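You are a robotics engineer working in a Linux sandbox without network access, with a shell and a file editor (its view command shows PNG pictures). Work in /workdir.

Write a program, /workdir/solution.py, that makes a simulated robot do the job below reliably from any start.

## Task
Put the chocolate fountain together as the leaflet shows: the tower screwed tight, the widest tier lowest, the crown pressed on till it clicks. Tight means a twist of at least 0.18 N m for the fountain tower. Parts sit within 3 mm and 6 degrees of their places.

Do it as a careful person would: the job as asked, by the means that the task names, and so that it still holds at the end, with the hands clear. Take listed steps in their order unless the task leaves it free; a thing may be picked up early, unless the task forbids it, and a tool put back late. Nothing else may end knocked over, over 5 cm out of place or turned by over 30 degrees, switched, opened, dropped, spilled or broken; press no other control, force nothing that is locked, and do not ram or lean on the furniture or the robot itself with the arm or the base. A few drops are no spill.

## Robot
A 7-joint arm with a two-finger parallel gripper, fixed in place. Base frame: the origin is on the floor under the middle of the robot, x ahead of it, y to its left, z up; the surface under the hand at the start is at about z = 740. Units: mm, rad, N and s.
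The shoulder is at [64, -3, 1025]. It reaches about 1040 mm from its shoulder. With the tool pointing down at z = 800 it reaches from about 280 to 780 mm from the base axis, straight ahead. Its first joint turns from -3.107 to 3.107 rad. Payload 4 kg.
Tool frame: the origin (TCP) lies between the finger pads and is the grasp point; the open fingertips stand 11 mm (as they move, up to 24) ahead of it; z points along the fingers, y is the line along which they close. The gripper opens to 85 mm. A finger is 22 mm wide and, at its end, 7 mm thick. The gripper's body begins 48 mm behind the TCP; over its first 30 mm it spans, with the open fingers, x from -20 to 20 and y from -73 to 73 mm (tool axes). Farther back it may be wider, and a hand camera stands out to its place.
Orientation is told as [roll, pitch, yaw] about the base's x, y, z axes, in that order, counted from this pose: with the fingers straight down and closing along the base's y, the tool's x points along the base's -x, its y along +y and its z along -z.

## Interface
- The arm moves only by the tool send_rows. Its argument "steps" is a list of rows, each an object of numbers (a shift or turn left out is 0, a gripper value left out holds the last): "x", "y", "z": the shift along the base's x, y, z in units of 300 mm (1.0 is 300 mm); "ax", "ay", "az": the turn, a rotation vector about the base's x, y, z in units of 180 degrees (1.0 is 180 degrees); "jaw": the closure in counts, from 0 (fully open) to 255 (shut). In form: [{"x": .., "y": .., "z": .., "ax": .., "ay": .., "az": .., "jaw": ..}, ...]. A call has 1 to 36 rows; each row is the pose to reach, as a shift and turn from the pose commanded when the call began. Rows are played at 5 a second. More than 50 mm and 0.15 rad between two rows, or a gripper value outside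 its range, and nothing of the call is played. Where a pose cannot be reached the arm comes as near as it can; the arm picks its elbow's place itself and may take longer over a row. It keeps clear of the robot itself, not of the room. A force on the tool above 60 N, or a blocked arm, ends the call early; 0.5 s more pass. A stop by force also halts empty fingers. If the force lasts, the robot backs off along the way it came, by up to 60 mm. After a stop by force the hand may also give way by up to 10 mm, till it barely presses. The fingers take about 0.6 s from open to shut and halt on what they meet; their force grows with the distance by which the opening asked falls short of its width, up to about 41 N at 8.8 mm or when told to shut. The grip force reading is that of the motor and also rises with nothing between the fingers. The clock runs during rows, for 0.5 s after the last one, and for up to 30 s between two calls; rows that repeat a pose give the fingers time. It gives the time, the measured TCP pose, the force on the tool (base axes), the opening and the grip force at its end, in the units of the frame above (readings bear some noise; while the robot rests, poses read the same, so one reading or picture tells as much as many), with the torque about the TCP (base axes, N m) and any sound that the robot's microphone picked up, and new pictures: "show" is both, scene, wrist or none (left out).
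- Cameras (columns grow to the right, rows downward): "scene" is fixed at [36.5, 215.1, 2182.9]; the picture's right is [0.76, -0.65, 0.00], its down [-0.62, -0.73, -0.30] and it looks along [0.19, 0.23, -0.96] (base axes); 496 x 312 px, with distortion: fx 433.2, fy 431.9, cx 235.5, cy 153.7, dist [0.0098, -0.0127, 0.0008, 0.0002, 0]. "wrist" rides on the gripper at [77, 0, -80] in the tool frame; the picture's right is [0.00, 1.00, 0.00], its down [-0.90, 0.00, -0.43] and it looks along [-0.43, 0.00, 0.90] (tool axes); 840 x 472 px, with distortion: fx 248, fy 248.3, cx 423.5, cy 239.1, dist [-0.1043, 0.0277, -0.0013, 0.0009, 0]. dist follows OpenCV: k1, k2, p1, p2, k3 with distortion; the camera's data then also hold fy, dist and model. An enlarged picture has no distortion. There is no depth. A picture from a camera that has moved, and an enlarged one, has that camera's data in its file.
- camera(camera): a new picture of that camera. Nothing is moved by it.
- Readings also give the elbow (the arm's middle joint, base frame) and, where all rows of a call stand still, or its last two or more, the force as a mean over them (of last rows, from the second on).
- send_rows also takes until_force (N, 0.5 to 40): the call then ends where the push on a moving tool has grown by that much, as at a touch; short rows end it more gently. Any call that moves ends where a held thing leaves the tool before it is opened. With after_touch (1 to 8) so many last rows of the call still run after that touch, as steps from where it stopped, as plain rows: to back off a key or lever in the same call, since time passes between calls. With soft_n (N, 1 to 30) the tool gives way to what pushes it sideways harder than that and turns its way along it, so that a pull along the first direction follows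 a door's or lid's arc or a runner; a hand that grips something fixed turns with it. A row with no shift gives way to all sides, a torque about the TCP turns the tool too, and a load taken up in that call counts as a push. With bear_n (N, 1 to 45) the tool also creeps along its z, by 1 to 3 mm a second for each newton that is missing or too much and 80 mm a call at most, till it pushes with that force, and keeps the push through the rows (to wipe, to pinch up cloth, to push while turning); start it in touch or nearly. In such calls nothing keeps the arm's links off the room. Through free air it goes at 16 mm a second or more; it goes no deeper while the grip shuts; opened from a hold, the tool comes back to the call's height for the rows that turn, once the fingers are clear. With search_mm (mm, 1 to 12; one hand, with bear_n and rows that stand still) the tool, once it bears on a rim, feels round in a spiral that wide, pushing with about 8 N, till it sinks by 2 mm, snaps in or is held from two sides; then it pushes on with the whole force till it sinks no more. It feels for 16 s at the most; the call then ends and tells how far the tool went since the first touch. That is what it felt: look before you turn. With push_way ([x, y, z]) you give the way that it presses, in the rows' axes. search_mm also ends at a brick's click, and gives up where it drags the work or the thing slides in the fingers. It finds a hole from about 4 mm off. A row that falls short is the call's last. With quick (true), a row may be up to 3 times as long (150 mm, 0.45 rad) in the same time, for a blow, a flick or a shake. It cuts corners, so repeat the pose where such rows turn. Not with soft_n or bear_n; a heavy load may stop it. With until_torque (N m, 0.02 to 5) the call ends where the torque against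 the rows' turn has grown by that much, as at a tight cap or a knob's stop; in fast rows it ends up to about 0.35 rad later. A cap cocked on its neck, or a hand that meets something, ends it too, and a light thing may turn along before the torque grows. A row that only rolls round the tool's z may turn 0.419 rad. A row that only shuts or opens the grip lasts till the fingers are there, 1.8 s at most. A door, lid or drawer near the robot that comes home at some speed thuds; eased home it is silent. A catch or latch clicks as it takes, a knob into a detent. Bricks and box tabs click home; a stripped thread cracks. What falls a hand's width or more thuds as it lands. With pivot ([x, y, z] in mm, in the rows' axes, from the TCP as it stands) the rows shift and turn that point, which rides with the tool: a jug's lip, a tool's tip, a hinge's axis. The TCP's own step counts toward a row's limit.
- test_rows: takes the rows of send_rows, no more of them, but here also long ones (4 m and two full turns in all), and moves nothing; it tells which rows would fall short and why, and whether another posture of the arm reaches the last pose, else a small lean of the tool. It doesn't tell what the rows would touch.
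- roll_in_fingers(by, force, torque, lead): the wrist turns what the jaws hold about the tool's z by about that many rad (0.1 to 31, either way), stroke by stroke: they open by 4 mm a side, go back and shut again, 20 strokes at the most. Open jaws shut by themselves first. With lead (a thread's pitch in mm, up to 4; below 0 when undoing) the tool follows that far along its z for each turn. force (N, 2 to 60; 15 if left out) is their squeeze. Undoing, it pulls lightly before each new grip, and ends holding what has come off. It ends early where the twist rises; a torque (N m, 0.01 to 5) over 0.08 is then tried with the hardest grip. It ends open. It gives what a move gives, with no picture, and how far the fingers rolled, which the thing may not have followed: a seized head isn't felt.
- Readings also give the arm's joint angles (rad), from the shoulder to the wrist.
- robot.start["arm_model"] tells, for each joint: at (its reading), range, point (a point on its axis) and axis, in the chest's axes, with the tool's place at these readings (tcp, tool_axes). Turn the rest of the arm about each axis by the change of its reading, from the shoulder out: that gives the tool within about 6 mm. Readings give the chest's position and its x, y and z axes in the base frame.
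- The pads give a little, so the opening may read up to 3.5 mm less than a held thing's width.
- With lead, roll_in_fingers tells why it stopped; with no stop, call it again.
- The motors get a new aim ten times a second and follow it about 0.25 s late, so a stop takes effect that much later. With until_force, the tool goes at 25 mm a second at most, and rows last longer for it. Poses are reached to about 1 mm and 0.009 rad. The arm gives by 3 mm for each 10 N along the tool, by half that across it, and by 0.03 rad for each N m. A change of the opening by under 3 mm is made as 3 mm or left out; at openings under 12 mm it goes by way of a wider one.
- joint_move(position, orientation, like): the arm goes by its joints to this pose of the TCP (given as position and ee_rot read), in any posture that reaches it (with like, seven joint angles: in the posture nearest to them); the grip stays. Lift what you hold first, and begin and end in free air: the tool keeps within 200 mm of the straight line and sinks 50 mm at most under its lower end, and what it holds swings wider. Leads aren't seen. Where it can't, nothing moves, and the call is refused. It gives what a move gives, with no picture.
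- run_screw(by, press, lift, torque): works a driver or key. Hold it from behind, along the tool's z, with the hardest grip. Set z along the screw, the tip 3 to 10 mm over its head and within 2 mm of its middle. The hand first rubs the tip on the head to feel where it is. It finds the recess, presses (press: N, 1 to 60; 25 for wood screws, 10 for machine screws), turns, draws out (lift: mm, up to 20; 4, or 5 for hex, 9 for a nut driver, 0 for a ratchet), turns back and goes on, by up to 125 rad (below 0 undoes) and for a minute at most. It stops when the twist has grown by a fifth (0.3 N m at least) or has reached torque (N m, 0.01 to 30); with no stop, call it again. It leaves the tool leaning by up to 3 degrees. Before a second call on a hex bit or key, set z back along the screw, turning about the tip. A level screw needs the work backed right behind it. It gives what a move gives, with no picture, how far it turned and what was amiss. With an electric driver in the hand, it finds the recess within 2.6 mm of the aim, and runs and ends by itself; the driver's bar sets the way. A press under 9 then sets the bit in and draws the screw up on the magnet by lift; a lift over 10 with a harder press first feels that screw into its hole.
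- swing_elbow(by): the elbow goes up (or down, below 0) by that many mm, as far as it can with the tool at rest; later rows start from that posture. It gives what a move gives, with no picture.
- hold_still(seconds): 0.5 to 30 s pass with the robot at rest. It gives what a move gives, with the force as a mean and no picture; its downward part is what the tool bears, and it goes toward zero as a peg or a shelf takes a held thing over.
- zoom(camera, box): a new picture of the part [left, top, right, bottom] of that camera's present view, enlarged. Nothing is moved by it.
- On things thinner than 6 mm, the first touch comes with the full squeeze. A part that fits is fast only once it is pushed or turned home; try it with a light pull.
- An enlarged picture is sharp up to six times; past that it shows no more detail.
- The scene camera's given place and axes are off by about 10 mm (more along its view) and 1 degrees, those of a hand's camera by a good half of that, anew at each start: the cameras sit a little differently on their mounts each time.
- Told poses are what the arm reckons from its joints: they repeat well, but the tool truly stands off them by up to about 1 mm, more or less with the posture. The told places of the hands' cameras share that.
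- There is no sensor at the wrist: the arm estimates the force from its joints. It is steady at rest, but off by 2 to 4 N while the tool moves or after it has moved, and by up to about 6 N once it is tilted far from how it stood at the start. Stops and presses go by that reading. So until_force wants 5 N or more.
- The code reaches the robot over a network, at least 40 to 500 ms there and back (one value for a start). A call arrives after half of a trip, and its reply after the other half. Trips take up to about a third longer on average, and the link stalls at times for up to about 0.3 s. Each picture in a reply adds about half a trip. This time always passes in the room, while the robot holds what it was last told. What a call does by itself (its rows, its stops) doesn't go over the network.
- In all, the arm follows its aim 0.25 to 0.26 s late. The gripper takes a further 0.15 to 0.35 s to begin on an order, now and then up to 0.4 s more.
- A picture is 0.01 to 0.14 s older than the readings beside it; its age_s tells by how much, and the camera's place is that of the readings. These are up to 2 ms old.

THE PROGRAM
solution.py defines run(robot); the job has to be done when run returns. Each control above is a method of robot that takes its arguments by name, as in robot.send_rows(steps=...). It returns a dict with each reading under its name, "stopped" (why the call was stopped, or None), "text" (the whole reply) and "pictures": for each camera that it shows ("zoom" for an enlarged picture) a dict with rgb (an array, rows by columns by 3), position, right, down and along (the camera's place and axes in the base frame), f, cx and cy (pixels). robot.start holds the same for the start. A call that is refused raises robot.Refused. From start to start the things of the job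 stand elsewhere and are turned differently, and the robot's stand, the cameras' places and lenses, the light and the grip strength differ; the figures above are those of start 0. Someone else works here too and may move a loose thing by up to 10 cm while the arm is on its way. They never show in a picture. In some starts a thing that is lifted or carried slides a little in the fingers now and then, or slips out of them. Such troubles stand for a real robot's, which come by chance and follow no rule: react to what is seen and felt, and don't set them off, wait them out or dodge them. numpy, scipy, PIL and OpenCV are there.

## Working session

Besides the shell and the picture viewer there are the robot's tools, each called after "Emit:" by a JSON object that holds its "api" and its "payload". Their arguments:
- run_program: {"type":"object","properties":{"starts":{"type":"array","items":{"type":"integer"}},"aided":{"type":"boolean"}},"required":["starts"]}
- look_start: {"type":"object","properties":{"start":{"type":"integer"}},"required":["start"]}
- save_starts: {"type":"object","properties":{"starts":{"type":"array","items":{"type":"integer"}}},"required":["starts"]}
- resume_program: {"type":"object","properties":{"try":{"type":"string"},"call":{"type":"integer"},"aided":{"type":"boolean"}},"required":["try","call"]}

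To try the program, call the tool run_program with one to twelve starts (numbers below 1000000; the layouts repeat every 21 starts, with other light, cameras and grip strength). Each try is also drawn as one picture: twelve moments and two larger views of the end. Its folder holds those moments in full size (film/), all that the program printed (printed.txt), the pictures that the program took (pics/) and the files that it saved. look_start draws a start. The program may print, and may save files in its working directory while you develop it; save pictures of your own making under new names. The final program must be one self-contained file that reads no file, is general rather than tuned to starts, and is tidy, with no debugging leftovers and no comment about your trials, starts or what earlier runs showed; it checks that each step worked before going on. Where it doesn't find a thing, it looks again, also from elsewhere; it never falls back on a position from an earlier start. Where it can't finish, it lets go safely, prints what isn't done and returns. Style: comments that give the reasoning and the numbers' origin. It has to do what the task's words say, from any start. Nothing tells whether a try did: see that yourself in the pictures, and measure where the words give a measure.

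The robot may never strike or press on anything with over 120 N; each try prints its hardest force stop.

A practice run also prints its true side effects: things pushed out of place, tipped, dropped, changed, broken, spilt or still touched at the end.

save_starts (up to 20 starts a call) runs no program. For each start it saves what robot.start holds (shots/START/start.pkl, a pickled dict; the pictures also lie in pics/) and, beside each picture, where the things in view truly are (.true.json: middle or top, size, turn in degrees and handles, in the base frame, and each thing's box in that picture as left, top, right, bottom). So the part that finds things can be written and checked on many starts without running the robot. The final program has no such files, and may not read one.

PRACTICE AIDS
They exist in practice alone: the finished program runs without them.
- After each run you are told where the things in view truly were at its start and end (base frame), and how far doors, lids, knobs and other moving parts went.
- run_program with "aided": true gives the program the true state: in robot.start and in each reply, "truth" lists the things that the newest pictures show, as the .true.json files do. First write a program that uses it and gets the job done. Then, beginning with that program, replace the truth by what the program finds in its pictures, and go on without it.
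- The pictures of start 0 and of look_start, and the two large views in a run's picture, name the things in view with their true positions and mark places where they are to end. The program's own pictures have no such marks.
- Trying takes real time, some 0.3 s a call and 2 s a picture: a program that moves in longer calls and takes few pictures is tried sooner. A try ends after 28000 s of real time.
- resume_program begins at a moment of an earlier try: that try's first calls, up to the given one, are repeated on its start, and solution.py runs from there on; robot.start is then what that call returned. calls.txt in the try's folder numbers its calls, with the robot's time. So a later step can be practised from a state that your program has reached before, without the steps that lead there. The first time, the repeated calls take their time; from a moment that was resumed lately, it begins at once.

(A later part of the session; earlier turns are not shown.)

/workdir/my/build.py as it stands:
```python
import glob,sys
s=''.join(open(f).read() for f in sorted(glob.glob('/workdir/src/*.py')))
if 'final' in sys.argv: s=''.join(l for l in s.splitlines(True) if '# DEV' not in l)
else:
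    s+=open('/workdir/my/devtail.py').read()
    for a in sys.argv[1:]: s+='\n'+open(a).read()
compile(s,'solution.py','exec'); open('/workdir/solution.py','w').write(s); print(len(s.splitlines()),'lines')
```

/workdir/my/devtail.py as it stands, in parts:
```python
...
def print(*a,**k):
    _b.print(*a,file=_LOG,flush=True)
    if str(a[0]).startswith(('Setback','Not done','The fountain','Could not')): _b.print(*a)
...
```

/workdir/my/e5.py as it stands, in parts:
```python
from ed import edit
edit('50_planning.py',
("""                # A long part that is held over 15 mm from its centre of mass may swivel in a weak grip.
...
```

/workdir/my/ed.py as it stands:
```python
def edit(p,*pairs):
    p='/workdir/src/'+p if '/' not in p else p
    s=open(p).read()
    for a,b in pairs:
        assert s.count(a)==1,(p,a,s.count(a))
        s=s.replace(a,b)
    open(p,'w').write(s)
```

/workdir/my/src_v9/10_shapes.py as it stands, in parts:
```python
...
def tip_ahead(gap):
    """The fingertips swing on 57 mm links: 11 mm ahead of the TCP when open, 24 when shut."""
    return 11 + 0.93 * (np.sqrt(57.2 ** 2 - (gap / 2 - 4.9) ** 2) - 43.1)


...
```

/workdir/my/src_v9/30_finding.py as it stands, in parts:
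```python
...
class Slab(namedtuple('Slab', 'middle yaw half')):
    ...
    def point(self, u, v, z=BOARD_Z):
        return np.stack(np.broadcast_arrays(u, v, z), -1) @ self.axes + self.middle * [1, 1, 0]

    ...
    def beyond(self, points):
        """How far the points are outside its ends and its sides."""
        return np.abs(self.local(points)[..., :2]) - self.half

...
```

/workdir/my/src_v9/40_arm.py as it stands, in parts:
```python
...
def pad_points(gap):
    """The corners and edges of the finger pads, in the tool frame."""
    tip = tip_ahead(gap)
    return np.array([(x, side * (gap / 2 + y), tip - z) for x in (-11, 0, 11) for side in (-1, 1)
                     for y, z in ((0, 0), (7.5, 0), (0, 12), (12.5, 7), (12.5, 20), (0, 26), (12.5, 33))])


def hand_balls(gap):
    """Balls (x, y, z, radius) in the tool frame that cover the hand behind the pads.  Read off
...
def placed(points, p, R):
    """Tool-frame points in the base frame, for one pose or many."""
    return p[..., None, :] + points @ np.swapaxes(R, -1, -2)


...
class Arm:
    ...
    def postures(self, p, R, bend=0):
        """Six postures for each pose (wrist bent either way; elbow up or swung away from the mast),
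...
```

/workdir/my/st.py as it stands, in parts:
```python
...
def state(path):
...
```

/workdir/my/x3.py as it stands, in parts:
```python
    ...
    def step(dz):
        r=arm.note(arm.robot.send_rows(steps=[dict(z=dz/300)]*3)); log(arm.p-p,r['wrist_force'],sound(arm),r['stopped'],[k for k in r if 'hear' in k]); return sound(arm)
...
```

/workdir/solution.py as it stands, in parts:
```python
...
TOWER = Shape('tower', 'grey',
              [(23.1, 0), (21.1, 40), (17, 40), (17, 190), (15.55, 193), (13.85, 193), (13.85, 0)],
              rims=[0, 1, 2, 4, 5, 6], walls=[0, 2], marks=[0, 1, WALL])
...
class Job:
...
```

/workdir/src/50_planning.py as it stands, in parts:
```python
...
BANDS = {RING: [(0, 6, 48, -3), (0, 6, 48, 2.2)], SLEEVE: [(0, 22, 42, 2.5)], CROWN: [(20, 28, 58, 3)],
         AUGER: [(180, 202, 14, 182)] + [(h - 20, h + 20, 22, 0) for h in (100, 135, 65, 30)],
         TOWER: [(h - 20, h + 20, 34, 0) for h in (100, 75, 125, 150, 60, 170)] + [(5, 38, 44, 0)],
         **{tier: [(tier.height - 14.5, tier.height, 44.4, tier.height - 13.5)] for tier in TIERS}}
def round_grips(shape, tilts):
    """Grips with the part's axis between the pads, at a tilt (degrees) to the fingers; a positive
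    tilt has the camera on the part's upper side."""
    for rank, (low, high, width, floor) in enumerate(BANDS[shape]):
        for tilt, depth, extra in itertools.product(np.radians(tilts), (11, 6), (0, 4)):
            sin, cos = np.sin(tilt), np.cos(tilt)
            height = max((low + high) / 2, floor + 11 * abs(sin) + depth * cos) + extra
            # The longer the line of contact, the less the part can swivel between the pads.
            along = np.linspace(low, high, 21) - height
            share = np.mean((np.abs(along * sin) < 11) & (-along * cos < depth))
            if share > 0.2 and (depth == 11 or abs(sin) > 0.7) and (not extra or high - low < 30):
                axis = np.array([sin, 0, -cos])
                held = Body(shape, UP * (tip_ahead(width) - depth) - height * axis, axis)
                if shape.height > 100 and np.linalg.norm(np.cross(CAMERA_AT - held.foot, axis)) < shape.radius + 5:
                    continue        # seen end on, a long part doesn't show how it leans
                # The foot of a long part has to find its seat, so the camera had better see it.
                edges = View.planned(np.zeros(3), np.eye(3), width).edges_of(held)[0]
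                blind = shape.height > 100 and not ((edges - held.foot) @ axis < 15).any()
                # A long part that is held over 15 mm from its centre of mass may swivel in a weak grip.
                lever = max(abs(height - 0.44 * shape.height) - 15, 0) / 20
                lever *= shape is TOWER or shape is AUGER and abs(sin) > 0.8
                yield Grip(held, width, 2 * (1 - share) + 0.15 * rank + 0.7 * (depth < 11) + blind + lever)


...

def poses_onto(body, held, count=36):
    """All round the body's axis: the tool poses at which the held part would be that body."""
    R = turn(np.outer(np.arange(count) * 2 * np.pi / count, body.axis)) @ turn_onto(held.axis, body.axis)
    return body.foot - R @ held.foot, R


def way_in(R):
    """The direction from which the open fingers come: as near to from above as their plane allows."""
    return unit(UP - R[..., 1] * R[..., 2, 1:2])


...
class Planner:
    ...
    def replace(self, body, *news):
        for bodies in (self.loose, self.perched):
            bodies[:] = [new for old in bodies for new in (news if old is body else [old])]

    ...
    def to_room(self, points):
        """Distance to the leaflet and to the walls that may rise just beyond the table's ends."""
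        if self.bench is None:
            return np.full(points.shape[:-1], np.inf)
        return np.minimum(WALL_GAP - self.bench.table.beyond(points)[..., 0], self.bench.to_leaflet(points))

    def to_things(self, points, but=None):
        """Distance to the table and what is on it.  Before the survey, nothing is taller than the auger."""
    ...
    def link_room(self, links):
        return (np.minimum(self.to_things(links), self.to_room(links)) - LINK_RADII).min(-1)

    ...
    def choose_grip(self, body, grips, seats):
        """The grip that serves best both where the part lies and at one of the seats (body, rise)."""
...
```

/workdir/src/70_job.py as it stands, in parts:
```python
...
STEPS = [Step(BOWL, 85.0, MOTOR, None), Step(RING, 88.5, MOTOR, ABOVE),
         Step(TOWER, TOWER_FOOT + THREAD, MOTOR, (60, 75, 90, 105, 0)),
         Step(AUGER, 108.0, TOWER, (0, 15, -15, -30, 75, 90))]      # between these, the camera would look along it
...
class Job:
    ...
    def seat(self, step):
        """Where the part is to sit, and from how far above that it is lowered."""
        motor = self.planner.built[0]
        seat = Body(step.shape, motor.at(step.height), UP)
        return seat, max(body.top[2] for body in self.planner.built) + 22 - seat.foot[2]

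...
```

Emit:
{"api": "run_program", "payload": {"starts": [125,126,127,128,129,130,131,132,133,134,135], "aided": false}}

```text
start 125: the program ran to its end; ended at 944 s after 454 calls; force stops 0; side effects: none; picture: runs/052_start125/film.png
truly, at the start (base frame, mm): fountain motor middle [414.0, 310.0, 806.0], turned -45.0 degrees; fountain bowl middle [269.0, 575.0, 773.0], turned -45.0 degrees; sealing ring middle [418.0, 504.0, 763.0], turned -45.0 degrees; spiral auger middle [676.0, 239.0, 853.0], turned -45.0 degrees; widest tier middle [240.0, 383.0, 770.0], turned -45.0 degrees; spacer sleeve middle [755.0, 54.0, 757.0], turned -43.0 degrees; wide tier middle [540.0, 53.0, 769.0], turned -156.0 degrees; spacer sleeve middle [583.0, 197.0, 763.0], turned 48.0 degrees; narrow tier middle [59.0, 518.0, 768.0], turned 8.0 degrees; spacer sleeve middle [702.0, 170.0, 763.0], turned -99.0 degrees; narrowest tier middle [691.0, 3.0, 764.0], turned 14.0 degrees; fountain tower middle [526.0, 387.0, 772.0], turned 123.0 degrees; fountain crown middle [800.0, 215.0, 761.0], turned 24.0 degrees; fountain board middle [429.0, 324.0, 766.0], turned -45.0 degrees
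truly, at the end (base frame, mm): fountain motor middle [414.0, 309.0, 806.0], turned -46.0 degrees; fountain bowl middle [414.0, 309.0, 858.0], turned -83.0 degrees; spiral auger middle [414.0, 309.0, 961.0], turned 5.0 degrees; widest tier middle [415.0, 310.0, 887.0], turned -93.0 degrees; wide tier middle [415.0, 310.0, 928.0], turned -92.0 degrees; narrow tier middle [415.0, 310.0, 969.0], turned -52.0 degrees; narrowest tier middle [415.0, 309.0, 1010.0], turned 14.0 degrees; fountain tower middle [414.0, 309.0, 943.0], turned -153.0 degrees; fountain crown middle [414.0, 309.0, 1042.0], turned 39.0 degrees; fountain board middle [429.0, 324.0, 766.0], turned -45.0 degrees
Setback: the tower is no longer where it was.
The fountain is together.

start 126: the program ran to its end; ended at 952 s after 447 calls; force stops 0; side effects: none; picture: runs/052_start126/film.png
truly, at the start (base frame, mm): fountain motor middle [261.0, 524.0, 806.0], turned -45.0 degrees; fountain bowl middle [114.0, 788.0, 773.0], turned -45.0 degrees; sealing ring middle [263.0, 719.0, 763.0], turned -45.0 degrees; spiral auger middle [523.0, 456.0, 853.0], turned -45.0 degrees; widest tier middle [85.0, 596.0, 770.0], turned -45.0 degrees; spacer sleeve middle [226.0, 380.0, 763.0], turned 138.0 degrees; wide tier middle [329.0, 344.0, 769.0], turned -45.0 degrees; spacer sleeve middle [611.0, 320.0, 763.0], turned -144.0 degrees; narrow tier middle [-34.0, 688.0, 768.0], turned -45.0 degrees; spacer sleeve middle [543.0, 357.0, 763.0], turned -42.0 degrees; narrowest tier middle [411.0, 243.0, 767.0], turned -45.0 degrees; fountain tower middle [429.0, 513.0, 772.0], turned -118.0 degrees; fountain crown middle [496.0, 197.0, 766.0], turned -34.0 degrees; fountain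 board middle [275.0, 538.0, 766.0], turned -45.0 degrees
truly, at the end (base frame, mm): fountain motor middle [261.0, 524.0, 806.0], turned -45.0 degrees; fountain bowl middle [261.0, 525.0, 858.0], turned -20.0 degrees; spiral auger middle [261.0, 526.0, 961.0], turned 95.0 degrees; widest tier middle [261.0, 524.0, 887.0], turned -55.0 degrees; wide tier middle [262.0, 524.0, 928.0], turned -43.0 degrees; narrow tier middle [261.0, 525.0, 969.0], turned -113.0 degrees; narrowest tier middle [261.0, 524.0, 1010.0], turned -22.0 degrees; fountain tower middle [261.0, 524.0, 943.0], turned -15.0 degrees; fountain crown middle [261.0, 524.0, 1042.0], turned 28.0 degrees; fountain board middle [275.0, 539.0, 766.0], turned -45.0 degrees
The fountain is together.

start 127: the program ran to its end; ended at 1121 s after 488 calls; force stops 0; side effects: none; picture: runs/052_start127/film.png
truly, at the start (base frame, mm): fountain motor middle [221.0, 472.0, 806.0], turned 143.0 degrees; fountain bowl middle [125.0, 779.0, 773.0], turned -45.0 degrees; sealing ring middle [273.0, 708.0, 763.0], turned -45.0 degrees; spiral auger middle [530.0, 441.0, 853.0], turned -45.0 degrees; widest tier middle [95.0, 587.0, 770.0], turned -45.0 degrees; spacer sleeve middle [370.0, 505.0, 763.0], turned 128.0 degrees; wide tier middle [338.0, 267.0, 769.0], turned -56.0 degrees; spacer sleeve middle [569.0, 230.0, 758.0], turned -20.0 degrees; narrow tier middle [-51.0, 684.0, 768.0], turned -133.0 degrees; spacer sleeve middle [592.0, 423.0, 763.0], turned 151.0 degrees; narrowest tier middle [463.0, 204.0, 767.0], turned 152.0 degrees; fountain tower middle [454.0, 448.0, 772.0], turned -63.0 degrees; fountain crown middle [680.0, 359.0, 762.0], turned 36.0 degrees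; fountain board middle [283.0, 527.0, 766.0], turned -45.0 degrees
truly, at the end (base frame, mm): fountain motor middle [221.0, 473.0, 806.0], turned 142.0 degrees; fountain bowl middle [221.0, 473.0, 858.0], turned -10.0 degrees; spiral auger middle [221.0, 473.0, 961.0], turned -4.0 degrees; widest tier middle [220.0, 472.0, 887.0], turned 24.0 degrees; wide tier middle [221.0, 473.0, 928.0], turned 74.0 degrees; narrow tier middle [220.0, 473.0, 969.0], turned -145.0 degrees; narrowest tier middle [220.0, 473.0, 1010.0], turned -150.0 degrees; fountain tower middle [221.0, 473.0, 943.0], turned -76.0 degrees; fountain crown middle [221.0, 473.0, 1042.0], turned -161.0 degrees; fountain board middle [283.0, 527.0, 766.0], turned -45.0 degrees
Setback: the spacer sleeve is no longer where it was.
The fountain is together.

start 128: the program ran to its end; ended at 906 s after 458 calls; force stops 0; side effects: none; picture: runs/052_start128/film.png
truly, at the start (base frame, mm): fountain motor middle [291.0, 476.0, 806.0], turned -131.0 degrees; fountain bowl middle [164.0, 754.0, 773.0], turned -45.0 degrees; sealing ring middle [313.0, 683.0, 763.0], turned -45.0 degrees; spiral auger middle [570.0, 418.0, 853.0], turned -45.0 degrees; widest tier middle [134.0, 562.0, 770.0], turned -45.0 degrees; spacer sleeve middle [462.0, 144.0, 763.0], turned -138.0 degrees; wide tier middle [582.0, 224.0, 769.0], turned 59.0 degrees; spacer sleeve middle [688.0, 396.0, 758.0], turned -171.0 degrees; narrow tier middle [-51.0, 679.0, 766.0], turned -40.0 degrees; spacer sleeve middle [440.0, 540.0, 763.0], turned -79.0 degrees; narrowest tier middle [708.0, 293.0, 763.0], turned 53.0 degrees; fountain tower middle [360.0, 587.0, 772.0], turned -176.0 degrees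; fountain crown middle [413.0, 277.0, 766.0], turned -179.0 degrees; fountain board middle [323.0, 503.0, 766.0], turned -45.0 degrees
truly, at the end (base frame, mm): fountain motor middle [290.0, 476.0, 806.0], turned -131.0 degrees; fountain bowl middle [291.0, 476.0, 858.0], turned -25.0 degrees; spiral auger middle [289.0, 476.0, 961.0], turned -48.0 degrees; widest tier middle [290.0, 477.0, 887.0], turned -65.0 degrees; wide tier middle [290.0, 477.0, 928.0], turned 134.0 degrees; narrow tier middle [290.0, 476.0, 969.0], turned -74.0 degrees; narrowest tier middle [291.0, 477.0, 1010.0], turned 66.0 degrees; fountain tower middle [290.0, 476.0, 943.0], turned -127.0 degrees; fountain crown middle [290.0, 476.0, 1042.0], turned -141.0 degrees; fountain board middle [323.0, 503.0, 766.0], turned -45.0 degrees
Setback: the tower has moved.
The fountain is together.

start 129: the program ran to its end; ended at 1097 s after 485 calls; force stops 0; side effects: none; picture: runs/052_start129/film.png
truly, at the start (base frame, mm): fountain motor middle [283.0, 304.0, 806.0], turned 136.0 degrees; fountain bowl middle [199.0, 646.0, 773.0], turned -45.0 degrees; sealing ring middle [347.0, 575.0, 763.0], turned -45.0 degrees; spiral auger middle [605.0, 310.0, 853.0], turned -45.0 degrees; widest tier middle [169.0, 453.0, 770.0], turned -45.0 degrees; spacer sleeve middle [698.0, 150.0, 758.0], turned 98.0 degrees; wide tier middle [460.0, 250.0, 769.0], turned -126.0 degrees; spacer sleeve middle [405.0, 407.0, 763.0], turned 2.0 degrees; narrow tier middle [50.0, 547.0, 768.0], turned -45.0 degrees; spacer sleeve middle [758.0, 241.0, 758.0], turned 34.0 degrees; narrowest tier middle [535.0, 120.0, 767.0], turned 141.0 degrees; fountain tower middle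 [332.0, 442.0, 772.0], turned -157.0 degrees; fountain crown middle [629.0, 192.0, 766.0], turned 129.0 degrees; fountain board middle [358.0, 395.0, 766.0], turned -45.0 degrees
truly, at the end (base frame, mm): fountain motor middle [283.0, 304.0, 806.0], turned 136.0 degrees; fountain bowl middle [283.0, 305.0, 858.0], turned -6.0 degrees; spiral auger middle [283.0, 305.0, 961.0], turned -18.0 degrees; widest tier middle [283.0, 305.0, 887.0], turned -105.0 degrees; wide tier middle [283.0, 305.0, 928.0], turned -82.0 degrees; narrow tier middle [283.0, 305.0, 969.0], turned -101.0 degrees; narrowest tier middle [282.0, 305.0, 1010.0], turned -164.0 degrees; fountain tower middle [283.0, 304.0, 943.0], turned -66.0 degrees; fountain crown middle [283.0, 304.0, 1042.0], turned -169.0 degrees; fountain board middle [358.0, 395.0, 766.0], turned -45.0 degrees
The fountain is together.

start 130: the program ran to its end; ended at 1060 s after 461 calls; force stops 0; side effects: none; picture: runs/052_start130/film.png
truly, at the start (base frame, mm): fountain motor middle [420.0, 306.0, 806.0], turned -44.0 degrees; fountain bowl middle [270.0, 568.0, 773.0], turned -44.0 degrees; sealing ring middle [420.0, 500.0, 763.0], turned -44.0 degrees; spiral auger middle [683.0, 240.0, 853.0], turned -44.0 degrees; widest tier middle [189.0, 391.0, 770.0], turned -129.0 degrees; spacer sleeve middle [772.0, 222.0, 763.0], turned 86.0 degrees; wide tier middle [468.0, 102.0, 769.0], turned 31.0 degrees; spacer sleeve middle [346.0, 199.0, 763.0], turned 62.0 degrees; narrow tier middle [53.0, 474.0, 765.0], turned 41.0 degrees; spacer sleeve middle [678.0, 10.0, 763.0], turned 150.0 degrees; narrowest tier middle [574.0, 26.0, 767.0], turned -44.0 degrees; fountain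 tower middle [575.0, 214.0, 772.0], turned 82.0 degrees; fountain crown middle [735.0, 101.0, 766.0], turned -178.0 degrees; fountain board middle [434.0, 320.0, 766.0], turned -44.0 degrees
truly, at the end (base frame, mm): fountain motor middle [419.0, 306.0, 806.0], turned -45.0 degrees; fountain bowl middle [419.0, 305.0, 858.0], turned -75.0 degrees; spiral auger middle [419.0, 307.0, 961.0], turned -45.0 degrees; widest tier middle [420.0, 306.0, 887.0], turned -176.0 degrees; wide tier middle [419.0, 305.0, 928.0], turned 43.0 degrees; narrow tier middle [419.0, 305.0, 969.0], turned -33.0 degrees; narrowest tier middle [419.0, 305.0, 1010.0], turned -22.0 degrees; fountain tower middle [419.0, 306.0, 943.0], turned -90.0 degrees; fountain crown middle [419.0, 306.0, 1042.0], turned -130.0 degrees; fountain board middle [434.0, 320.0, 766.0], turned -44.0 degrees
Setback: the spacer sleeve has moved.
The fountain is together.

start 131: the program ran to its end; ended at 1127 s after 528 calls; force stops 0; side effects: none; picture: runs/052_start131/film.png
truly, at the start (base frame, mm): fountain motor middle [241.0, 421.0, 806.0], turned -45.0 degrees; fountain bowl middle [96.0, 686.0, 773.0], turned -45.0 degrees; sealing ring middle [244.0, 615.0, 763.0], turned -45.0 degrees; spiral auger middle [502.0, 350.0, 853.0], turned -45.0 degrees; widest tier middle [66.0, 494.0, 770.0], turned -45.0 degrees; spacer sleeve middle [396.0, 528.0, 763.0], turned -146.0 degrees; wide tier middle [332.0, 210.0, 769.0], turned -73.0 degrees; spacer sleeve middle [169.0, 321.0, 763.0], turned -152.0 degrees; narrow tier middle [-96.0, 627.0, 768.0], turned -63.0 degrees; spacer sleeve middle [551.0, 191.0, 763.0], turned -51.0 degrees; narrowest tier middle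 [416.0, 96.0, 767.0], turned -112.0 degrees; fountain tower middle [189.0, 559.0, 772.0], turned -7.0 degrees; fountain crown middle [593.0, 326.0, 766.0], turned 31.0 degrees; fountain board middle [255.0, 435.0, 766.0], turned -45.0 degrees
truly, at the end (base frame, mm): fountain motor middle [241.0, 421.0, 806.0], turned -45.0 degrees; fountain bowl middle [241.0, 421.0, 858.0], turned -23.0 degrees; spiral auger middle [242.0, 420.0, 961.0], turned -10.0 degrees; widest tier middle [241.0, 422.0, 887.0], turned 96.0 degrees; wide tier middle [241.0, 422.0, 928.0], turned -122.0 degrees; narrow tier middle [241.0, 421.0, 969.0], turned -105.0 degrees; narrowest tier middle [241.0, 422.0, 1010.0], turned -49.0 degrees; fountain tower middle [241.0, 421.0, 943.0], turned -51.0 degrees; fountain crown middle [241.0, 421.0, 1042.0], turned 31.0 degrees; fountain board middle [255.0, 435.0, 766.0], turned -45.0 degrees
Setback: the sealing ring does not go down to its seat.
The fountain is together.

start 132: the program ran to its end; ended at 1107 s after 441 calls; force stops 0; side effects: none; picture: runs/052_start132/film.png
truly, at the start (base frame, mm): fountain motor middle [282.0, 509.0, 806.0], turned -46.0 degrees; fountain bowl middle [140.0, 776.0, 773.0], turned -46.0 degrees; sealing ring middle [288.0, 704.0, 763.0], turned -46.0 degrees; spiral auger middle [543.0, 435.0, 853.0], turned -46.0 degrees; widest tier middle [108.0, 584.0, 770.0], turned -46.0 degrees; spacer sleeve middle [591.0, 483.0, 758.0], turned -7.0 degrees; wide tier middle [347.0, 328.0, 769.0], turned -46.0 degrees; spacer sleeve middle [516.0, 164.0, 759.0], turned -62.0 degrees; narrow tier middle [-19.0, 720.0, 768.0], turned -133.0 degrees; spacer sleeve middle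 [610.0, 314.0, 763.0], turned -145.0 degrees; narrowest tier middle [401.0, 185.0, 767.0], turned -133.0 degrees; fountain tower middle [511.0, 540.0, 769.0], turned 20.0 degrees; fountain crown middle [636.0, 413.0, 766.0], turned -75.0 degrees
truly, at the end (base frame, mm): fountain motor middle [282.0, 509.0, 806.0], turned -46.0 degrees; fountain bowl middle [282.0, 509.0, 858.0], turned -28.0 degrees; spiral auger middle [281.0, 508.0, 961.0], turned 93.0 degrees; widest tier middle [282.0, 510.0, 887.0], turned -68.0 degrees; wide tier middle [283.0, 509.0, 928.0], turned -45.0 degrees; narrow tier middle [282.0, 509.0, 969.0], turned 160.0 degrees; narrowest tier middle [282.0, 510.0, 1010.0], turned -60.0 degrees; fountain tower middle [282.0, 509.0, 943.0], turned -65.0 degrees; fountain crown middle [282.0, 509.0, 1042.0], turned -69.0 degrees; fountain board middle [296.0, 523.0, 766.0], turned -46.0 degrees
The fountain is together.

start 133: the program ran to its end; ended at 1071 s after 549 calls; force stops 0; side effects: none; picture: runs/052_start133/film.png
truly, at the start (base frame, mm): fountain motor middle [221.0, 425.0, 806.0], turned -45.0 degrees; fountain bowl middle [77.0, 691.0, 773.0], turned -45.0 degrees; sealing ring middle [226.0, 619.0, 763.0], turned -45.0 degrees; spiral auger middle [483.0, 353.0, 853.0], turned -45.0 degrees; widest tier middle [47.0, 498.0, 770.0], turned -45.0 degrees; spacer sleeve middle [391.0, 318.0, 763.0], turned -75.0 degrees; wide tier middle [292.0, 228.0, 769.0], turned 145.0 degrees; spacer sleeve middle [375.0, 458.0, 763.0], turned 71.0 degrees; narrow tier middle [-122.0, 647.0, 768.0], turned -135.0 degrees; spacer sleeve middle [578.0, 194.0, 758.0], turned 177.0 degrees; narrowest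 tier middle [411.0, 139.0, 767.0], turned 103.0 degrees; fountain tower middle [542.0, 377.0, 768.0], turned 155.0 degrees; fountain crown middle [630.0, 271.0, 762.0], turned 69.0 degrees; fountain board middle [236.0, 439.0, 766.0], turned -45.0 degrees
truly, at the end (base frame, mm): fountain motor middle [222.0, 425.0, 806.0], turned -45.0 degrees; fountain bowl middle [222.0, 426.0, 858.0], turned -23.0 degrees; spiral auger middle [222.0, 425.0, 961.0], turned -5.0 degrees; widest tier middle [221.0, 425.0, 887.0], turned 96.0 degrees; wide tier middle [221.0, 426.0, 928.0], turned 116.0 degrees; narrow tier middle [221.0, 426.0, 969.0], turned -145.0 degrees; narrowest tier middle [222.0, 426.0, 1010.0], turned 163.0 degrees; fountain tower middle [222.0, 425.0, 943.0], turned -49.0 degrees; fountain crown middle [222.0, 425.0, 1042.0], turned -177.0 degrees; fountain board middle [236.0, 439.0, 766.0], turned -45.0 degrees
Setback: the sealing ring does not go down to its seat.
The fountain is together.

start 134: the program ran to its end; ended at 1495 s after 430 calls; force stops 0; side effects: none; picture: runs/052_start134/film.png
truly, at the start (base frame, mm): fountain motor middle [308.0, 487.0, 806.0], turned -45.0 degrees; fountain bowl middle [163.0, 752.0, 773.0], turned -45.0 degrees; sealing ring middle [312.0, 681.0, 763.0], turned -45.0 degrees; spiral auger middle [570.0, 416.0, 853.0], turned -45.0 degrees; widest tier middle [134.0, 559.0, 770.0], turned -45.0 degrees; spacer sleeve middle [525.0, 442.0, 763.0], turned -138.0 degrees; wide tier middle [413.0, 242.0, 769.0], turned -23.0 degrees; spacer sleeve middle [612.0, 474.0, 758.0], turned 117.0 degrees; narrow tier middle [-51.0, 705.0, 766.0], turned -12.0 degrees; spacer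 sleeve middle [593.0, 233.0, 763.0], turned 42.0 degrees; narrowest tier middle [502.0, 113.0, 764.0], turned 54.0 degrees; fountain tower middle [734.0, 303.0, 760.0], turned -50.0 degrees; fountain crown middle [497.0, 527.0, 766.0], turned 178.0 degrees; fountain board middle [322.0, 501.0, 766.0], turned -45.0 degrees
truly, at the end (base frame, mm): fountain motor middle [308.0, 487.0, 806.0], turned -45.0 degrees; fountain bowl middle [308.0, 486.0, 858.0], turned -25.0 degrees; sealing ring middle [308.0, 487.0, 844.0], turned -57.0 degrees; spiral auger middle [570.0, 416.0, 853.0], turned -45.0 degrees; widest tier middle [134.0, 559.0, 770.0], turned -45.0 degrees; spacer sleeve middle [525.0, 442.0, 763.0], turned -138.0 degrees; wide tier middle [413.0, 242.0, 769.0], turned -23.0 degrees; spacer sleeve middle [612.0, 474.0, 758.0], turned 117.0 degrees; narrow tier middle [-51.0, 705.0, 766.0], turned -12.0 degrees; spacer sleeve middle [556.0, 310.0, 763.0], turned 47.0 degrees; narrowest tier middle [502.0, 113.0, 764.0], turned 54.0 degrees; fountain tower middle [734.0, 303.0, 760.0], turned -50.0 degrees; fountain crown middle [497.0, 527.0, 766.0], turned 178.0 degrees; fountain board middle [322.0, 501.0, 766.0], turned -45.0 degrees
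Setback: the tower has moved.
Setback: there is no room to grip the tower.
Setback: there is no room to grip the tower.
Setback: the tower is not to be seen.
Setback: there is no room to grip the tower.
Setback: the tower is not to be seen.
Setback: there is no room to grip the tower.
Setback: there is no room to grip the tower.
Setback: there is no room to grip the tower.
Setback: the tower is not to be seen.
Setback: there is no room to grip the tower.
Not done: tower, auger, widest tier, spacer sleeve, wide tier, spacer sleeve, narrow tier, spacer sleeve, narrowest tier, crown

start 135: the program ran to its end; ended at 924 s after 446 calls; force stops 0; side effects: none; picture: runs/052_start135/film.png
truly, at the start (base frame, mm): fountain motor middle [559.0, 196.0, 806.0], turned -91.0 degrees; fountain bowl middle [650.0, 484.0, 773.0], turned -91.0 degrees; sealing ring middle [702.0, 328.0, 763.0], turned -91.0 degrees; spiral auger middle [690.0, -42.0, 853.0], turned -91.0 degrees; widest tier middle [491.0, 372.0, 770.0], turned -91.0 degrees; spacer sleeve middle [727.0, 144.0, 763.0], turned 90.0 degrees; wide tier middle [476.0, 22.0, 769.0], turned -91.0 degrees; spacer sleeve middle [668.0, -218.0, 759.0], turned 141.0 degrees; narrow tier middle [475.0, 522.0, 768.0], turned -91.0 degrees; spacer sleeve middle [514.0, -84.0, 763.0], turned 43.0 degrees; narrowest tier middle [559.0, -217.0, 764.0], turned 38.0 degrees; fountain tower middle [725.0, 20.0, 848.0], turned -65.0 degrees; fountain crown middle [642.0, 24.0, 766.0], turned 14.0 degrees
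truly, at the end (base frame, mm): fountain motor middle [559.0, 195.0, 806.0], turned -91.0 degrees; fountain bowl middle [559.0, 195.0, 858.0], turned -122.0 degrees; spiral auger middle [559.0, 197.0, 961.0], turned -93.0 degrees; widest tier middle [559.0, 196.0, 887.0], turned -101.0 degrees; wide tier middle [559.0, 196.0, 928.0], turned -61.0 degrees; narrow tier middle [559.0, 196.0, 969.0], turned -129.0 degrees; narrowest tier middle [560.0, 196.0, 1010.0], turned 107.0 degrees; fountain tower middle [559.0, 195.0, 943.0], turned -53.0 degrees; fountain crown middle [559.0, 195.0, 1042.0], turned 39.0 degrees; fountain board middle [579.0, 195.0, 766.0], turned -91.0 degrees
The fountain is together.
```

```bash
cd /workdir && cp solution.py my/solution_v10.py && python3 - <<'E'
import glob,cv2,numpy as np,os,json
out=[]
ims=[]
for r,s,idx in [('052',134,[6,7,28,29,30,31]),('048',113,[28,29,30])]:
    fs=sorted(glob.glob(f'runs/{r}_start{s}/pics/*_zoom.png'))
    for k in idx:
        im=cv2.resize(cv2.imread(fs[k]),(500,281),interpolation=cv2.INTER_AREA)
        cv2.putText(im,f'{s} '+os.path.basename(fs[k])[:3],(3,12),0,0.4,(0,255,255),1)
        ims.append(im)
cv2.imwrite('my/ends/b4.png',np.vstack([np.hstack(ims[i:i+3]) for i in range(0,9,3)]))
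E
for f in runs/0[2-4]*_start{8,29,50,71,92}/log.txt; do [ -f $f ] && grep -H "^grip tower" $f | cut -c1-120; done
cat > my/stop_tower.py <<'E'

TRIES=3
_conf=Job.confirm
def _c(self,step):
    r=_conf(self,step)
    if r and step.shape is TOWER: self.steps=[]
    return r
Job.confirm=_c
E
python3 my/build.py my/stop_tower.py
```

```text
runs/031_start8/log.txt:grip tower True 6.7 tilt 105.0 [-144.89    0.    -21.91] open 52
runs/038_start50/log.txt:grip tower True 10.9 tilt 105.0 [-144.89    0.    -21.91] open 52
runs/042_start71/log.txt:grip tower True 10.28 tilt 105.0 [-120.74    0.    -15.44] open 43
runs/043_start92/log.txt:grip tower True 11.75 tilt 105.0 [-144.89    0.    -21.91] open 43
2149 lines
```

View /workdir/my/ends/b4.png

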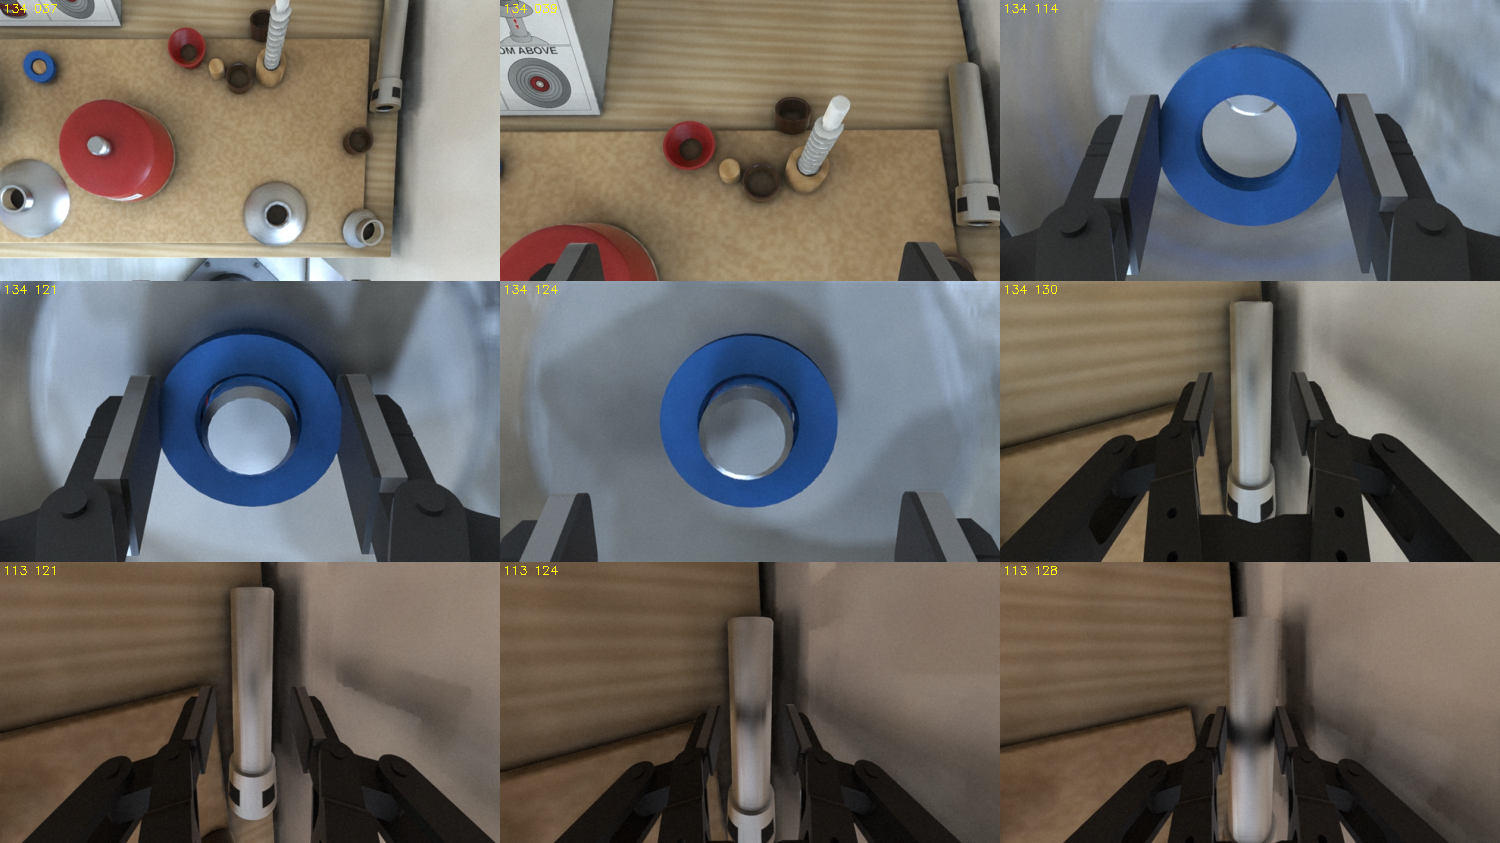

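Emit:
{"api": "run_program", "payload": {"starts": [134], "aided": true}}

```text
start 134: the program ran to its end; ended at 371 s after 158 calls; force stops 0; side effects: none; picture: runs/053_start134/film.png
truly, at the start (base frame, mm): fountain motor middle [308.0, 487.0, 806.0], turned -45.0 degrees; fountain bowl middle [163.0, 752.0, 773.0], turned -45.0 degrees; sealing ring middle [312.0, 681.0, 763.0], turned -45.0 degrees; spiral auger middle [570.0, 416.0, 853.0], turned -45.0 degrees; widest tier middle [134.0, 559.0, 770.0], turned -45.0 degrees; spacer sleeve middle [525.0, 442.0, 763.0], turned -138.0 degrees; wide tier middle [413.0, 242.0, 769.0], turned -23.0 degrees; spacer sleeve middle [612.0, 474.0, 758.0], turned 117.0 degrees; narrow tier middle [-51.0, 705.0, 766.0], turned -12.0 degrees; spacer sleeve middle [593.0, 233.0, 763.0], turned 42.0 degrees; narrowest tier middle [502.0, 113.0, 764.0], turned 54.0 degrees; fountain tower middle [734.0, 303.0, 760.0], turned -50.0 degrees; fountain crown middle [497.0, 527.0, 766.0], turned 178.0 degrees; fountain board middle [322.0, 501.0, 766.0], turned -45.0 degrees
truly, at the end (base frame, mm): fountain motor middle [308.0, 487.0, 806.0], turned -45.0 degrees; fountain bowl middle [308.0, 486.0, 858.0], turned -22.0 degrees; sealing ring middle [309.0, 487.0, 844.0], turned -51.0 degrees; spiral auger middle [570.0, 416.0, 853.0], turned -45.0 degrees; widest tier middle [134.0, 559.0, 770.0], turned -45.0 degrees; spacer sleeve middle [525.0, 442.0, 763.0], turned -138.0 degrees; wide tier middle [413.0, 242.0, 769.0], turned -23.0 degrees; spacer sleeve middle [612.0, 474.0, 758.0], turned 117.0 degrees; narrow tier middle [-51.0, 706.0, 766.0], turned -12.0 degrees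; spacer sleeve middle [593.0, 233.0, 763.0], turned 42.0 degrees; narrowest tier middle [501.0, 113.0, 764.0], turned 54.0 degrees; fountain tower middle [308.0, 487.0, 943.0], turned 65.0 degrees; fountain crown middle [497.0, 527.0, 766.0], turned 178.0 degrees; fountain board middle [322.0, 501.0, 766.0], turned -45.0 degrees
Setback: the tower has moved.
The fountain is together.
```

```bash
cd /workdir && awk '/checkpoint.*tower/{p=1} p' runs/053_start134/log.txt | grep -v "dbg\|vantage\|TRUTH fountain motor" | cut -c1-150 | head -14; ls runs/053_start134/*.pkl; cat my/st.py; grep -n "table\b" runs/053_start134/log.txt | head -5; grep -h "table" runs/0{38_start50,42_start71,43_start92}/log.txt | head
```

```text
== checkpoint 95 tower t=170 real 111
grip tower True 10.26 tilt 105.0 [-144.89    0.    -21.91] open 52
  seen tower foot [659.4 243.2 770.1] tilt 94.0 az 39 moved [ 2.34 -0.04 -0.47] 0.77 0.56 0.9
Setback: the tower has moved.
  TRUTH fountain bowl [308.0, 486.0, 858.0] [837.0, 879.0] tilt 0 yaw -22.0
  TRUTH sealing ring [308.0, 487.0, 844.0] [841.0, 847.0] tilt 0 yaw -51.0
  TRUTH spiral auger [570.0, 416.0, 853.0] [752.0, 954.0] tilt 0 yaw -45.0
  TRUTH widest tier [134.0, 559.0, 770.0] [752.0, 788.0] tilt 0 yaw -45.0
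  TRUTH spacer sleeve [525.0, 442.0, 763.0] [752.0, 774.0] tilt 0 yaw -138.0
  TRUTH wide tier [413.0, 242.0, 769.0] [752.0, 786.0] tilt 0 yaw -23.0
  TRUTH spacer sleeve [612.0, 474.0, 758.0] [738.0, 778.0] tilt 21 yaw 117.0
  TRUTH narrow tier [-51.0, 705.0, 766.0] [736.0, 797.0] tilt 14 yaw -12.0
  TRUTH spacer sleeve [593.0, 233.0, 763.0] [752.0, 774.0] tilt 0 yaw 42.0
  TRUTH narrowest tier [502.0, 113.0, 764.0] [736.0, 792.0] tilt 16 yaw 54.0
runs/053_start134/state_000.pkl
runs/053_start134/state_035.pkl
runs/053_start134/state_065.pkl
runs/053_start134/state_095.pkl
runs/053_start134/state_101.pkl
runs/053_start134/state_158.pkl
# offline: sources + restore of a saved state
exec(open('/workdir/my/dev.py').read())
import pickle as _pk
class Dummy:
    start={}; Refused=type('Refused',(Exception,),{}); n=0
def _names():
    d={k:v for k,v in globals().items() if isinstance(v,(type,Shape)) and k not in('tier','Rotation')}
    d.update({'T%d'%i:t for i,t in enumerate(TIERS)}); return d
def state(path):
    N=_names(); N['ROBOT']=Dummy()
    class U(_pk.Unpickler):
        def persistent_load(s,k): return N[k]
    job=U(open('/workdir/runs/'+path,'rb')).load()
    if not hasattr(job,'sure'): job.sure=True; job.planner.bumps=[]; job.steps=STEPS[-len(job.steps):]
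    if not hasattr(job.arm,'slipped'): job.arm.slipped=False
    if not hasattr(job.planner,'lost'): job.planner.lost=[]
    return job
def truth(*a): pass
def checkpoint(*a): pass
3:table 0.11 [369.45 547.01 752.  ] -45.09 [456.5 270. ] motor [(array([302.9 , 487.72, 752.  ]), array([0., 0., 1.]))]
table 0.11 [378.02 545.84 752.  ] -45.96 [462.5 270. ] motor [(array([310.57, 487.56, 752.  ]), array([0., 0., 1.]))]
table 0.11 [377.39 546.93 752.  ] -46.41 [462.5 270. ] motor [(array([309.72, 499.09, 752.  ]), array([0., 0., 1.]))]
table 0.11 [377.5  549.85 752.  ] -45.56 [462.5 270. ] motor [(array([320.46, 500.9 , 752.  ]), array([0., 0., 1.]))]
```

```bash
cd /workdir && cat > my/t134.py <<'E'
exec(open('/workdir/my/st.py').read())
import glob
for path in ['053_start134/state_101.pkl']+[sorted(p for p in glob.glob('/workdir/runs/%s/state_*.pkl'%r))[3].split('runs/')[1] for r in ('038_start50','042_start71','043_start92')]:
    job=state(path); pl=job.planner; T=pl.bench.table
    tw=[b for b in pl.loose if b.shape is TOWER]
    if not tw: print(path,'no tower'); continue
    tw=tw[0]
    end=T.point(T.half[0],0)
    print(path,'half',T.half,'yaw %.2f'%np.degrees(T.yaw),'tower beyond end: foot %.1f top %.1f'%(T.beyond(tw.foot)[0],T.beyond(tw.top)[0]),'true-mid beyond %.1f'%T.beyond(np.array([734,303,760.]))[0])
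job=state('053_start134/state_101.pkl'); pl=job.planner; arm=job.arm
tw=[b for b in pl.loose if b.shape is TOWER][0]
# best clearances by kind for each grip over all rolls
res=[]
for g in round_grips(TOWER,(0,15,-15,-30,-45,60,75,90,105,120,135)):
    p,R=poses_onto(tw,g.held,180)
    op=g.width+9
    balls=hand_balls(op)
    pw=np.inf;pt=np.inf;bw=np.inf;bt=np.inf
    for d in (60,25,12,0):
        P=p+d*way_in(R)
        pp=placed(pad_points(op),P,R); bb=placed(balls[:,:3],P,R)
        pw=np.minimum(pw,pl.to_room(pp).min(-1)); pt=np.minimum(pt,pl.to_things(pp,tw).min(-1))
        bw=np.minimum(bw,(pl.to_room(bb)-balls[:,3]).min(-1)); bt=np.minimum(bt,(pl.to_things(bb)-balls[:,3]).min(-1))
    q,c,links=arm.postures(p,R); lr=np.where(np.isfinite(c),pl.link_room(links),-99).max(0)
    m=np.min([pw,pt,bw,bt,lr-13],0); m[(np.abs(R[:,2,1])>0.75)|(R[:,2,2]>0.1)]=-99
    i=m.argmax()
    tilt=np.degrees(np.arctan2(g.held.axis[0],-g.held.axis[2])); h=(np.array([0,0,tip_ahead(g.width)-11])-g.held.foot)@g.held.axis
    res.append((m[i],'tilt %.0f h %.0f cost %.1f roll %.0f padwall %.1f padthing %.1f ballwall %.1f ballthing %.1f link %.0f; rolls>2: %d'%(tilt,h,g.cost,np.degrees(np.arcsin(R[i,2,1])),pw[i],pt[i],bw[i],bt[i],lr[i],(m>2).sum())))
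for m,s in sorted(res,key=lambda r:-r[0])[:22]: print('%.1f'%m,s)
E
python3 my/t134.py
```

```text
053_start134/state_101.pkl half [457.62 270.  ] yaw -44.89 tower beyond end: foot -37.4 top -18.1 true-mid beyond -26.8
038_start50/state_105.pkl half [456.88 270.  ] yaw -45.16 tower beyond end: foot -36.0 top -19.9 true-mid beyond -27.3
042_start71/state_098.pkl half [457.25 270.  ] yaw -45.01 tower beyond end: foot -34.5 top -19.9 true-mid beyond -25.9
043_start92/state_101.pkl half [456.88 270.  ] yaw -44.96 tower beyond end: foot -35.1 top -19.0 true-mid beyond -25.3
3.0 tilt 90 h 22 cost 4.8 roll 15 padwall 12.1 padthing 3.0 ballwall 3.3 ballthing 19.7 link 95; rolls>2: 1
2.5 tilt 105 h 149 cost 5.6 roll 22 padwall 6.7 padthing 2.5 ballwall 3.3 ballthing 20.0 link 124; rolls>2: 1
2.1 tilt 105 h 20 cost 4.8 roll 14 padwall 12.8 padthing 2.1 ballwall 3.9 ballthing 17.2 link 97; rolls>2: 2
2.0 tilt 120 h 122 cost 4.0 roll 22 padwall 8.1 padthing 2.0 ballwall 4.4 ballthing 16.0 link 120; rolls>2: 0
1.8 tilt 105 h 124 cost 4.2 roll 28 padwall 10.7 padthing 1.8 ballwall 11.5 ballthing 15.7 link 153; rolls>2: 0
1.8 tilt 105 h 99 cost 2.7 roll 16 padwall 10.1 padthing 1.8 ballwall 2.1 ballthing 20.0 link 100; rolls>2: 0
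1.6 tilt 105 h 74 cost 1.8 roll 18 padwall 13.1 padthing 1.6 ballwall 6.9 ballthing 19.7 link 112; rolls>2: 0
1.3 tilt 90 h 60 cost 2.7 roll 15 padwall 13.0 padthing 1.3 ballwall 1.7 ballthing 21.4 link 92; rolls>2: 0
1.2 tilt 105 h 59 cost 2.7 roll 22 padwall 15.7 padthing 1.2 ballwall 12.3 ballthing 16.4 link 132; rolls>2: 0
1.2 tilt 90 h 75 cost 1.8 roll 21 padwall 12.8 padthing 1.2 ballwall 8.2 ballthing 22.0 link 120; rolls>2: 0
1.1 tilt 120 h 19 cost 4.6 roll 12 padwall 12.6 padthing 1.1 ballwall 2.1 ballthing 14.0 link 29; rolls>2: 0
1.1 tilt 105 h 169 cost 6.9 roll 22 padwall 4.7 padthing 1.1 ballwall 1.3 ballthing 20.0 link 122; rolls>2: 0
1.0 tilt 120 h 72 cost 2.6 roll 16 padwall 12.3 padthing 1.0 ballwall 3.7 ballthing 12.3 link 99; rolls>2: 0
1.0 tilt 135 h 121 cost 4.1 roll 20 padwall 6.8 padthing 1.4 ballwall 1.0 ballthing 7.7 link 27; rolls>2: 0
0.8 tilt 120 h 57 cost 3.6 roll 18 padwall 14.1 padthing 0.8 ballwall 7.6 ballthing 11.3 link 108; rolls>2: 0
0.5 tilt 120 h 147 cost 5.4 roll 22 padwall 5.6 padthing 0.5 ballwall 1.9 ballthing 16.0 link 118; rolls>2: 0
0.4 tilt 105 h 125 cost 3.5 roll 20 padwall 6.9 padthing 0.4 ballwall 2.1 ballthing 16.0 link 115; rolls>2: 0
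0.3 tilt 105 h 100 cost 2.0 roll 24 padwall 10.1 padthing 0.3 ballwall 8.1 ballthing 16.0 link 135; rolls>2: 0
0.3 tilt 135 h 56 cost 3.7 roll 14 padwall 13.0 padthing 0.3 ballwall 0.5 ballthing 5.0 link 84; rolls>2: 0
0.3 tilt 105 h 60 cost 2.0 roll 14 padwall 12.4 padthing 0.3 ballwall 1.4 ballthing 12.8 link 92; rolls>2: 0
0.2 tilt 90 h 60 cost 2.0 roll 17 padwall 12.0 padthing 0.2 ballwall 3.8 ballthing 17.9 link 100; rolls>2: 0
0.0 tilt 135 h 96 cost 2.6 roll 22 padwall 9.5 padthing 0.0 ballwall 4.8 ballthing 8.2 link 109; rolls>2: 0
```

```bash
cd /workdir && cat > my/t134b.py <<'E'
exec(open('/workdir/my/st.py').read())
import time
from multiprocessing import Pool
log=lambda *a:None
def trial(k):
    rng=np.random.default_rng(k)
    job=state('053_start134/state_101.pkl'); pl=job.planner
    B=pl.bench; T=B.table
    wall=[0,-2,-4,-6,-8,-10][k%6]
    pl.bench=B._replace(table=T._replace(half=T.half+[wall,0]),board=B.board._replace(middle=B.board.middle+rng.normal(0,1.5,3)*[1,1,0]))
    tw=[b for b in pl.loose if b.shape is TOWER][0]
    new=tw._replace(foot=tw.foot+rng.normal(0,0.8,3)); pl.replace(tw,new)
    t=time.process_time()
    cost,ch=pl.choose_grip(new,list(round_grips(TOWER,STEPS[2].tilts)),[job.seat(STEPS[2])])
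    if ch is None: return wall,None
    g=ch[0]
    return wall,'%.1f/g%.1f/t%.0f/%.0fs'%(cost,g.cost,np.degrees(np.arctan2(g.held.axis[0],-g.held.axis[2])),time.process_time()-t)
with Pool(4) as P: R=P.map(trial,range(36))
for w in (0,-2,-4,-6,-8,-10): print(w,[r for a,r in R if a==w])
E
echo BEFORE; python3 my/t134b.py
cd my && python3 - <<'E'
from ed import edit
edit('50_planning.py',
("""    for rank, (low, high, width, floor) in enumerate(BANDS[shape]):
        for tilt, depth, extra in itertools.product(np.radians(tilts), (11, 6), (0, 4)):
""","""    # How far the fingertips reach past the axis, and at what cost; a tower by the wall may leave little room.
    depths = {11: 0, 6: 0.7, 3: 4} if shape is TOWER else {11: 0, 6: 0.7}
    for rank, (low, high, width, floor) in enumerate(BANDS[shape]):
        for tilt, depth, extra in itertools.product(np.radians(tilts), depths, (0, 4)):
"""),
("0.7 * (depth < 11)","depths[depth]"),
("""def poses_onto(body, held, count=36):
    \"\"\"All round the body's axis: the tool poses at which the held part would be that body.\"\"\"
""","""def poses_onto(body, held):
    \"\"\"All round the body's axis: the tool poses at which the held part would be that body.  Round a
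    lying part they are closer together, as only a few degrees may be free between table and wall.\"\"\"
    count = 36 if abs(body.axis[2]) > 0.5 else 90
"""))
E
cd .. && grep -n "poses_onto" src/*.py | cut -c1-140; echo AFTER; python3 my/t134b.py
```

```text
BEFORE
0 ['9.8/g4.2/t105/3s', '8.9/g1.8/t90/4s', '9.3/g1.8/t90/3s', '8.2/g4.2/t105/4s', '11.5/g5.6/t105/4s', '8.9/g1.8/t90/4s']
-2 ['11.4/g5.6/t105/3s', None, '9.0/g4.2/t105/4s', '9.4/g1.8/t90/3s', '11.2/g5.6/t105/4s', '11.5/g5.6/t105/4s']
-4 ['11.3/g5.6/t105/3s', '10.2/g4.2/t105/3s', '11.5/g5.6/t105/4s', '9.7/g1.8/t90/4s', '10.0/g4.2/t105/3s', '10.9/g4.2/t105/3s']
-6 [None, None, '10.1/g4.2/t105/3s', None, None, None]
-8 [None, None, None, None, None, None]
-10 [None, None, None, None, None, None]
src/50_planning.py:61:def poses_onto(body, held):
src/50_planning.py:163:        p, R = poses or poses_onto(body, grip.held)
src/50_planning.py:174:        p, R = poses_onto(seat, grip.held)
AFTER
0 ['8.1/g1.8/t90/8s', '7.7/g1.8/t90/8s', '9.3/g1.8/t90/9s', '8.2/g4.2/t105/8s', '10.7/g6.0/t90/8s', '8.9/g1.8/t90/8s']
-2 ['9.8/g4.2/t105/9s', '11.2/g6.0/t90/9s', '8.9/g4.2/t105/8s', '9.4/g1.8/t90/8s', '10.5/g6.0/t90/9s', '8.3/g1.8/t90/8s']
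-4 ['10.8/g6.0/t90/8s', '10.1/g4.2/t105/8s', '10.9/g6.0/t90/9s', '9.7/g1.8/t90/9s', '10.0/g4.2/t105/8s', '10.9/g4.2/t105/8s']
-6 ['13.0/g6.0/t90/8s', '10.4/g4.2/t105/9s', '8.8/g1.8/t90/8s', '11.2/g6.0/t90/9s', '12.4/g6.0/t90/8s', '9.0/g1.8/t90/8s']
-8 ['11.1/g4.2/t105/9s', '10.6/g4.2/t105/9s', '10.7/g4.2/t105/8s', '12.4/g7.5/t105/8s', '9.1/g1.8/t90/8s', '10.7/g4.2/t105/8s']
-10 ['12.8/g7.5/t105/8s', '11.7/g6.0/t90/8s', None, None, '11.5/g5.1/t90/8s', '11.3/g5.1/t90/8s']
```

```bash
cd /workdir && sed -i '/^TRIES=3/d' my/stop_tower.py && python3 my/build.py my/stop_tower.py
```

```text
2152 lines
```

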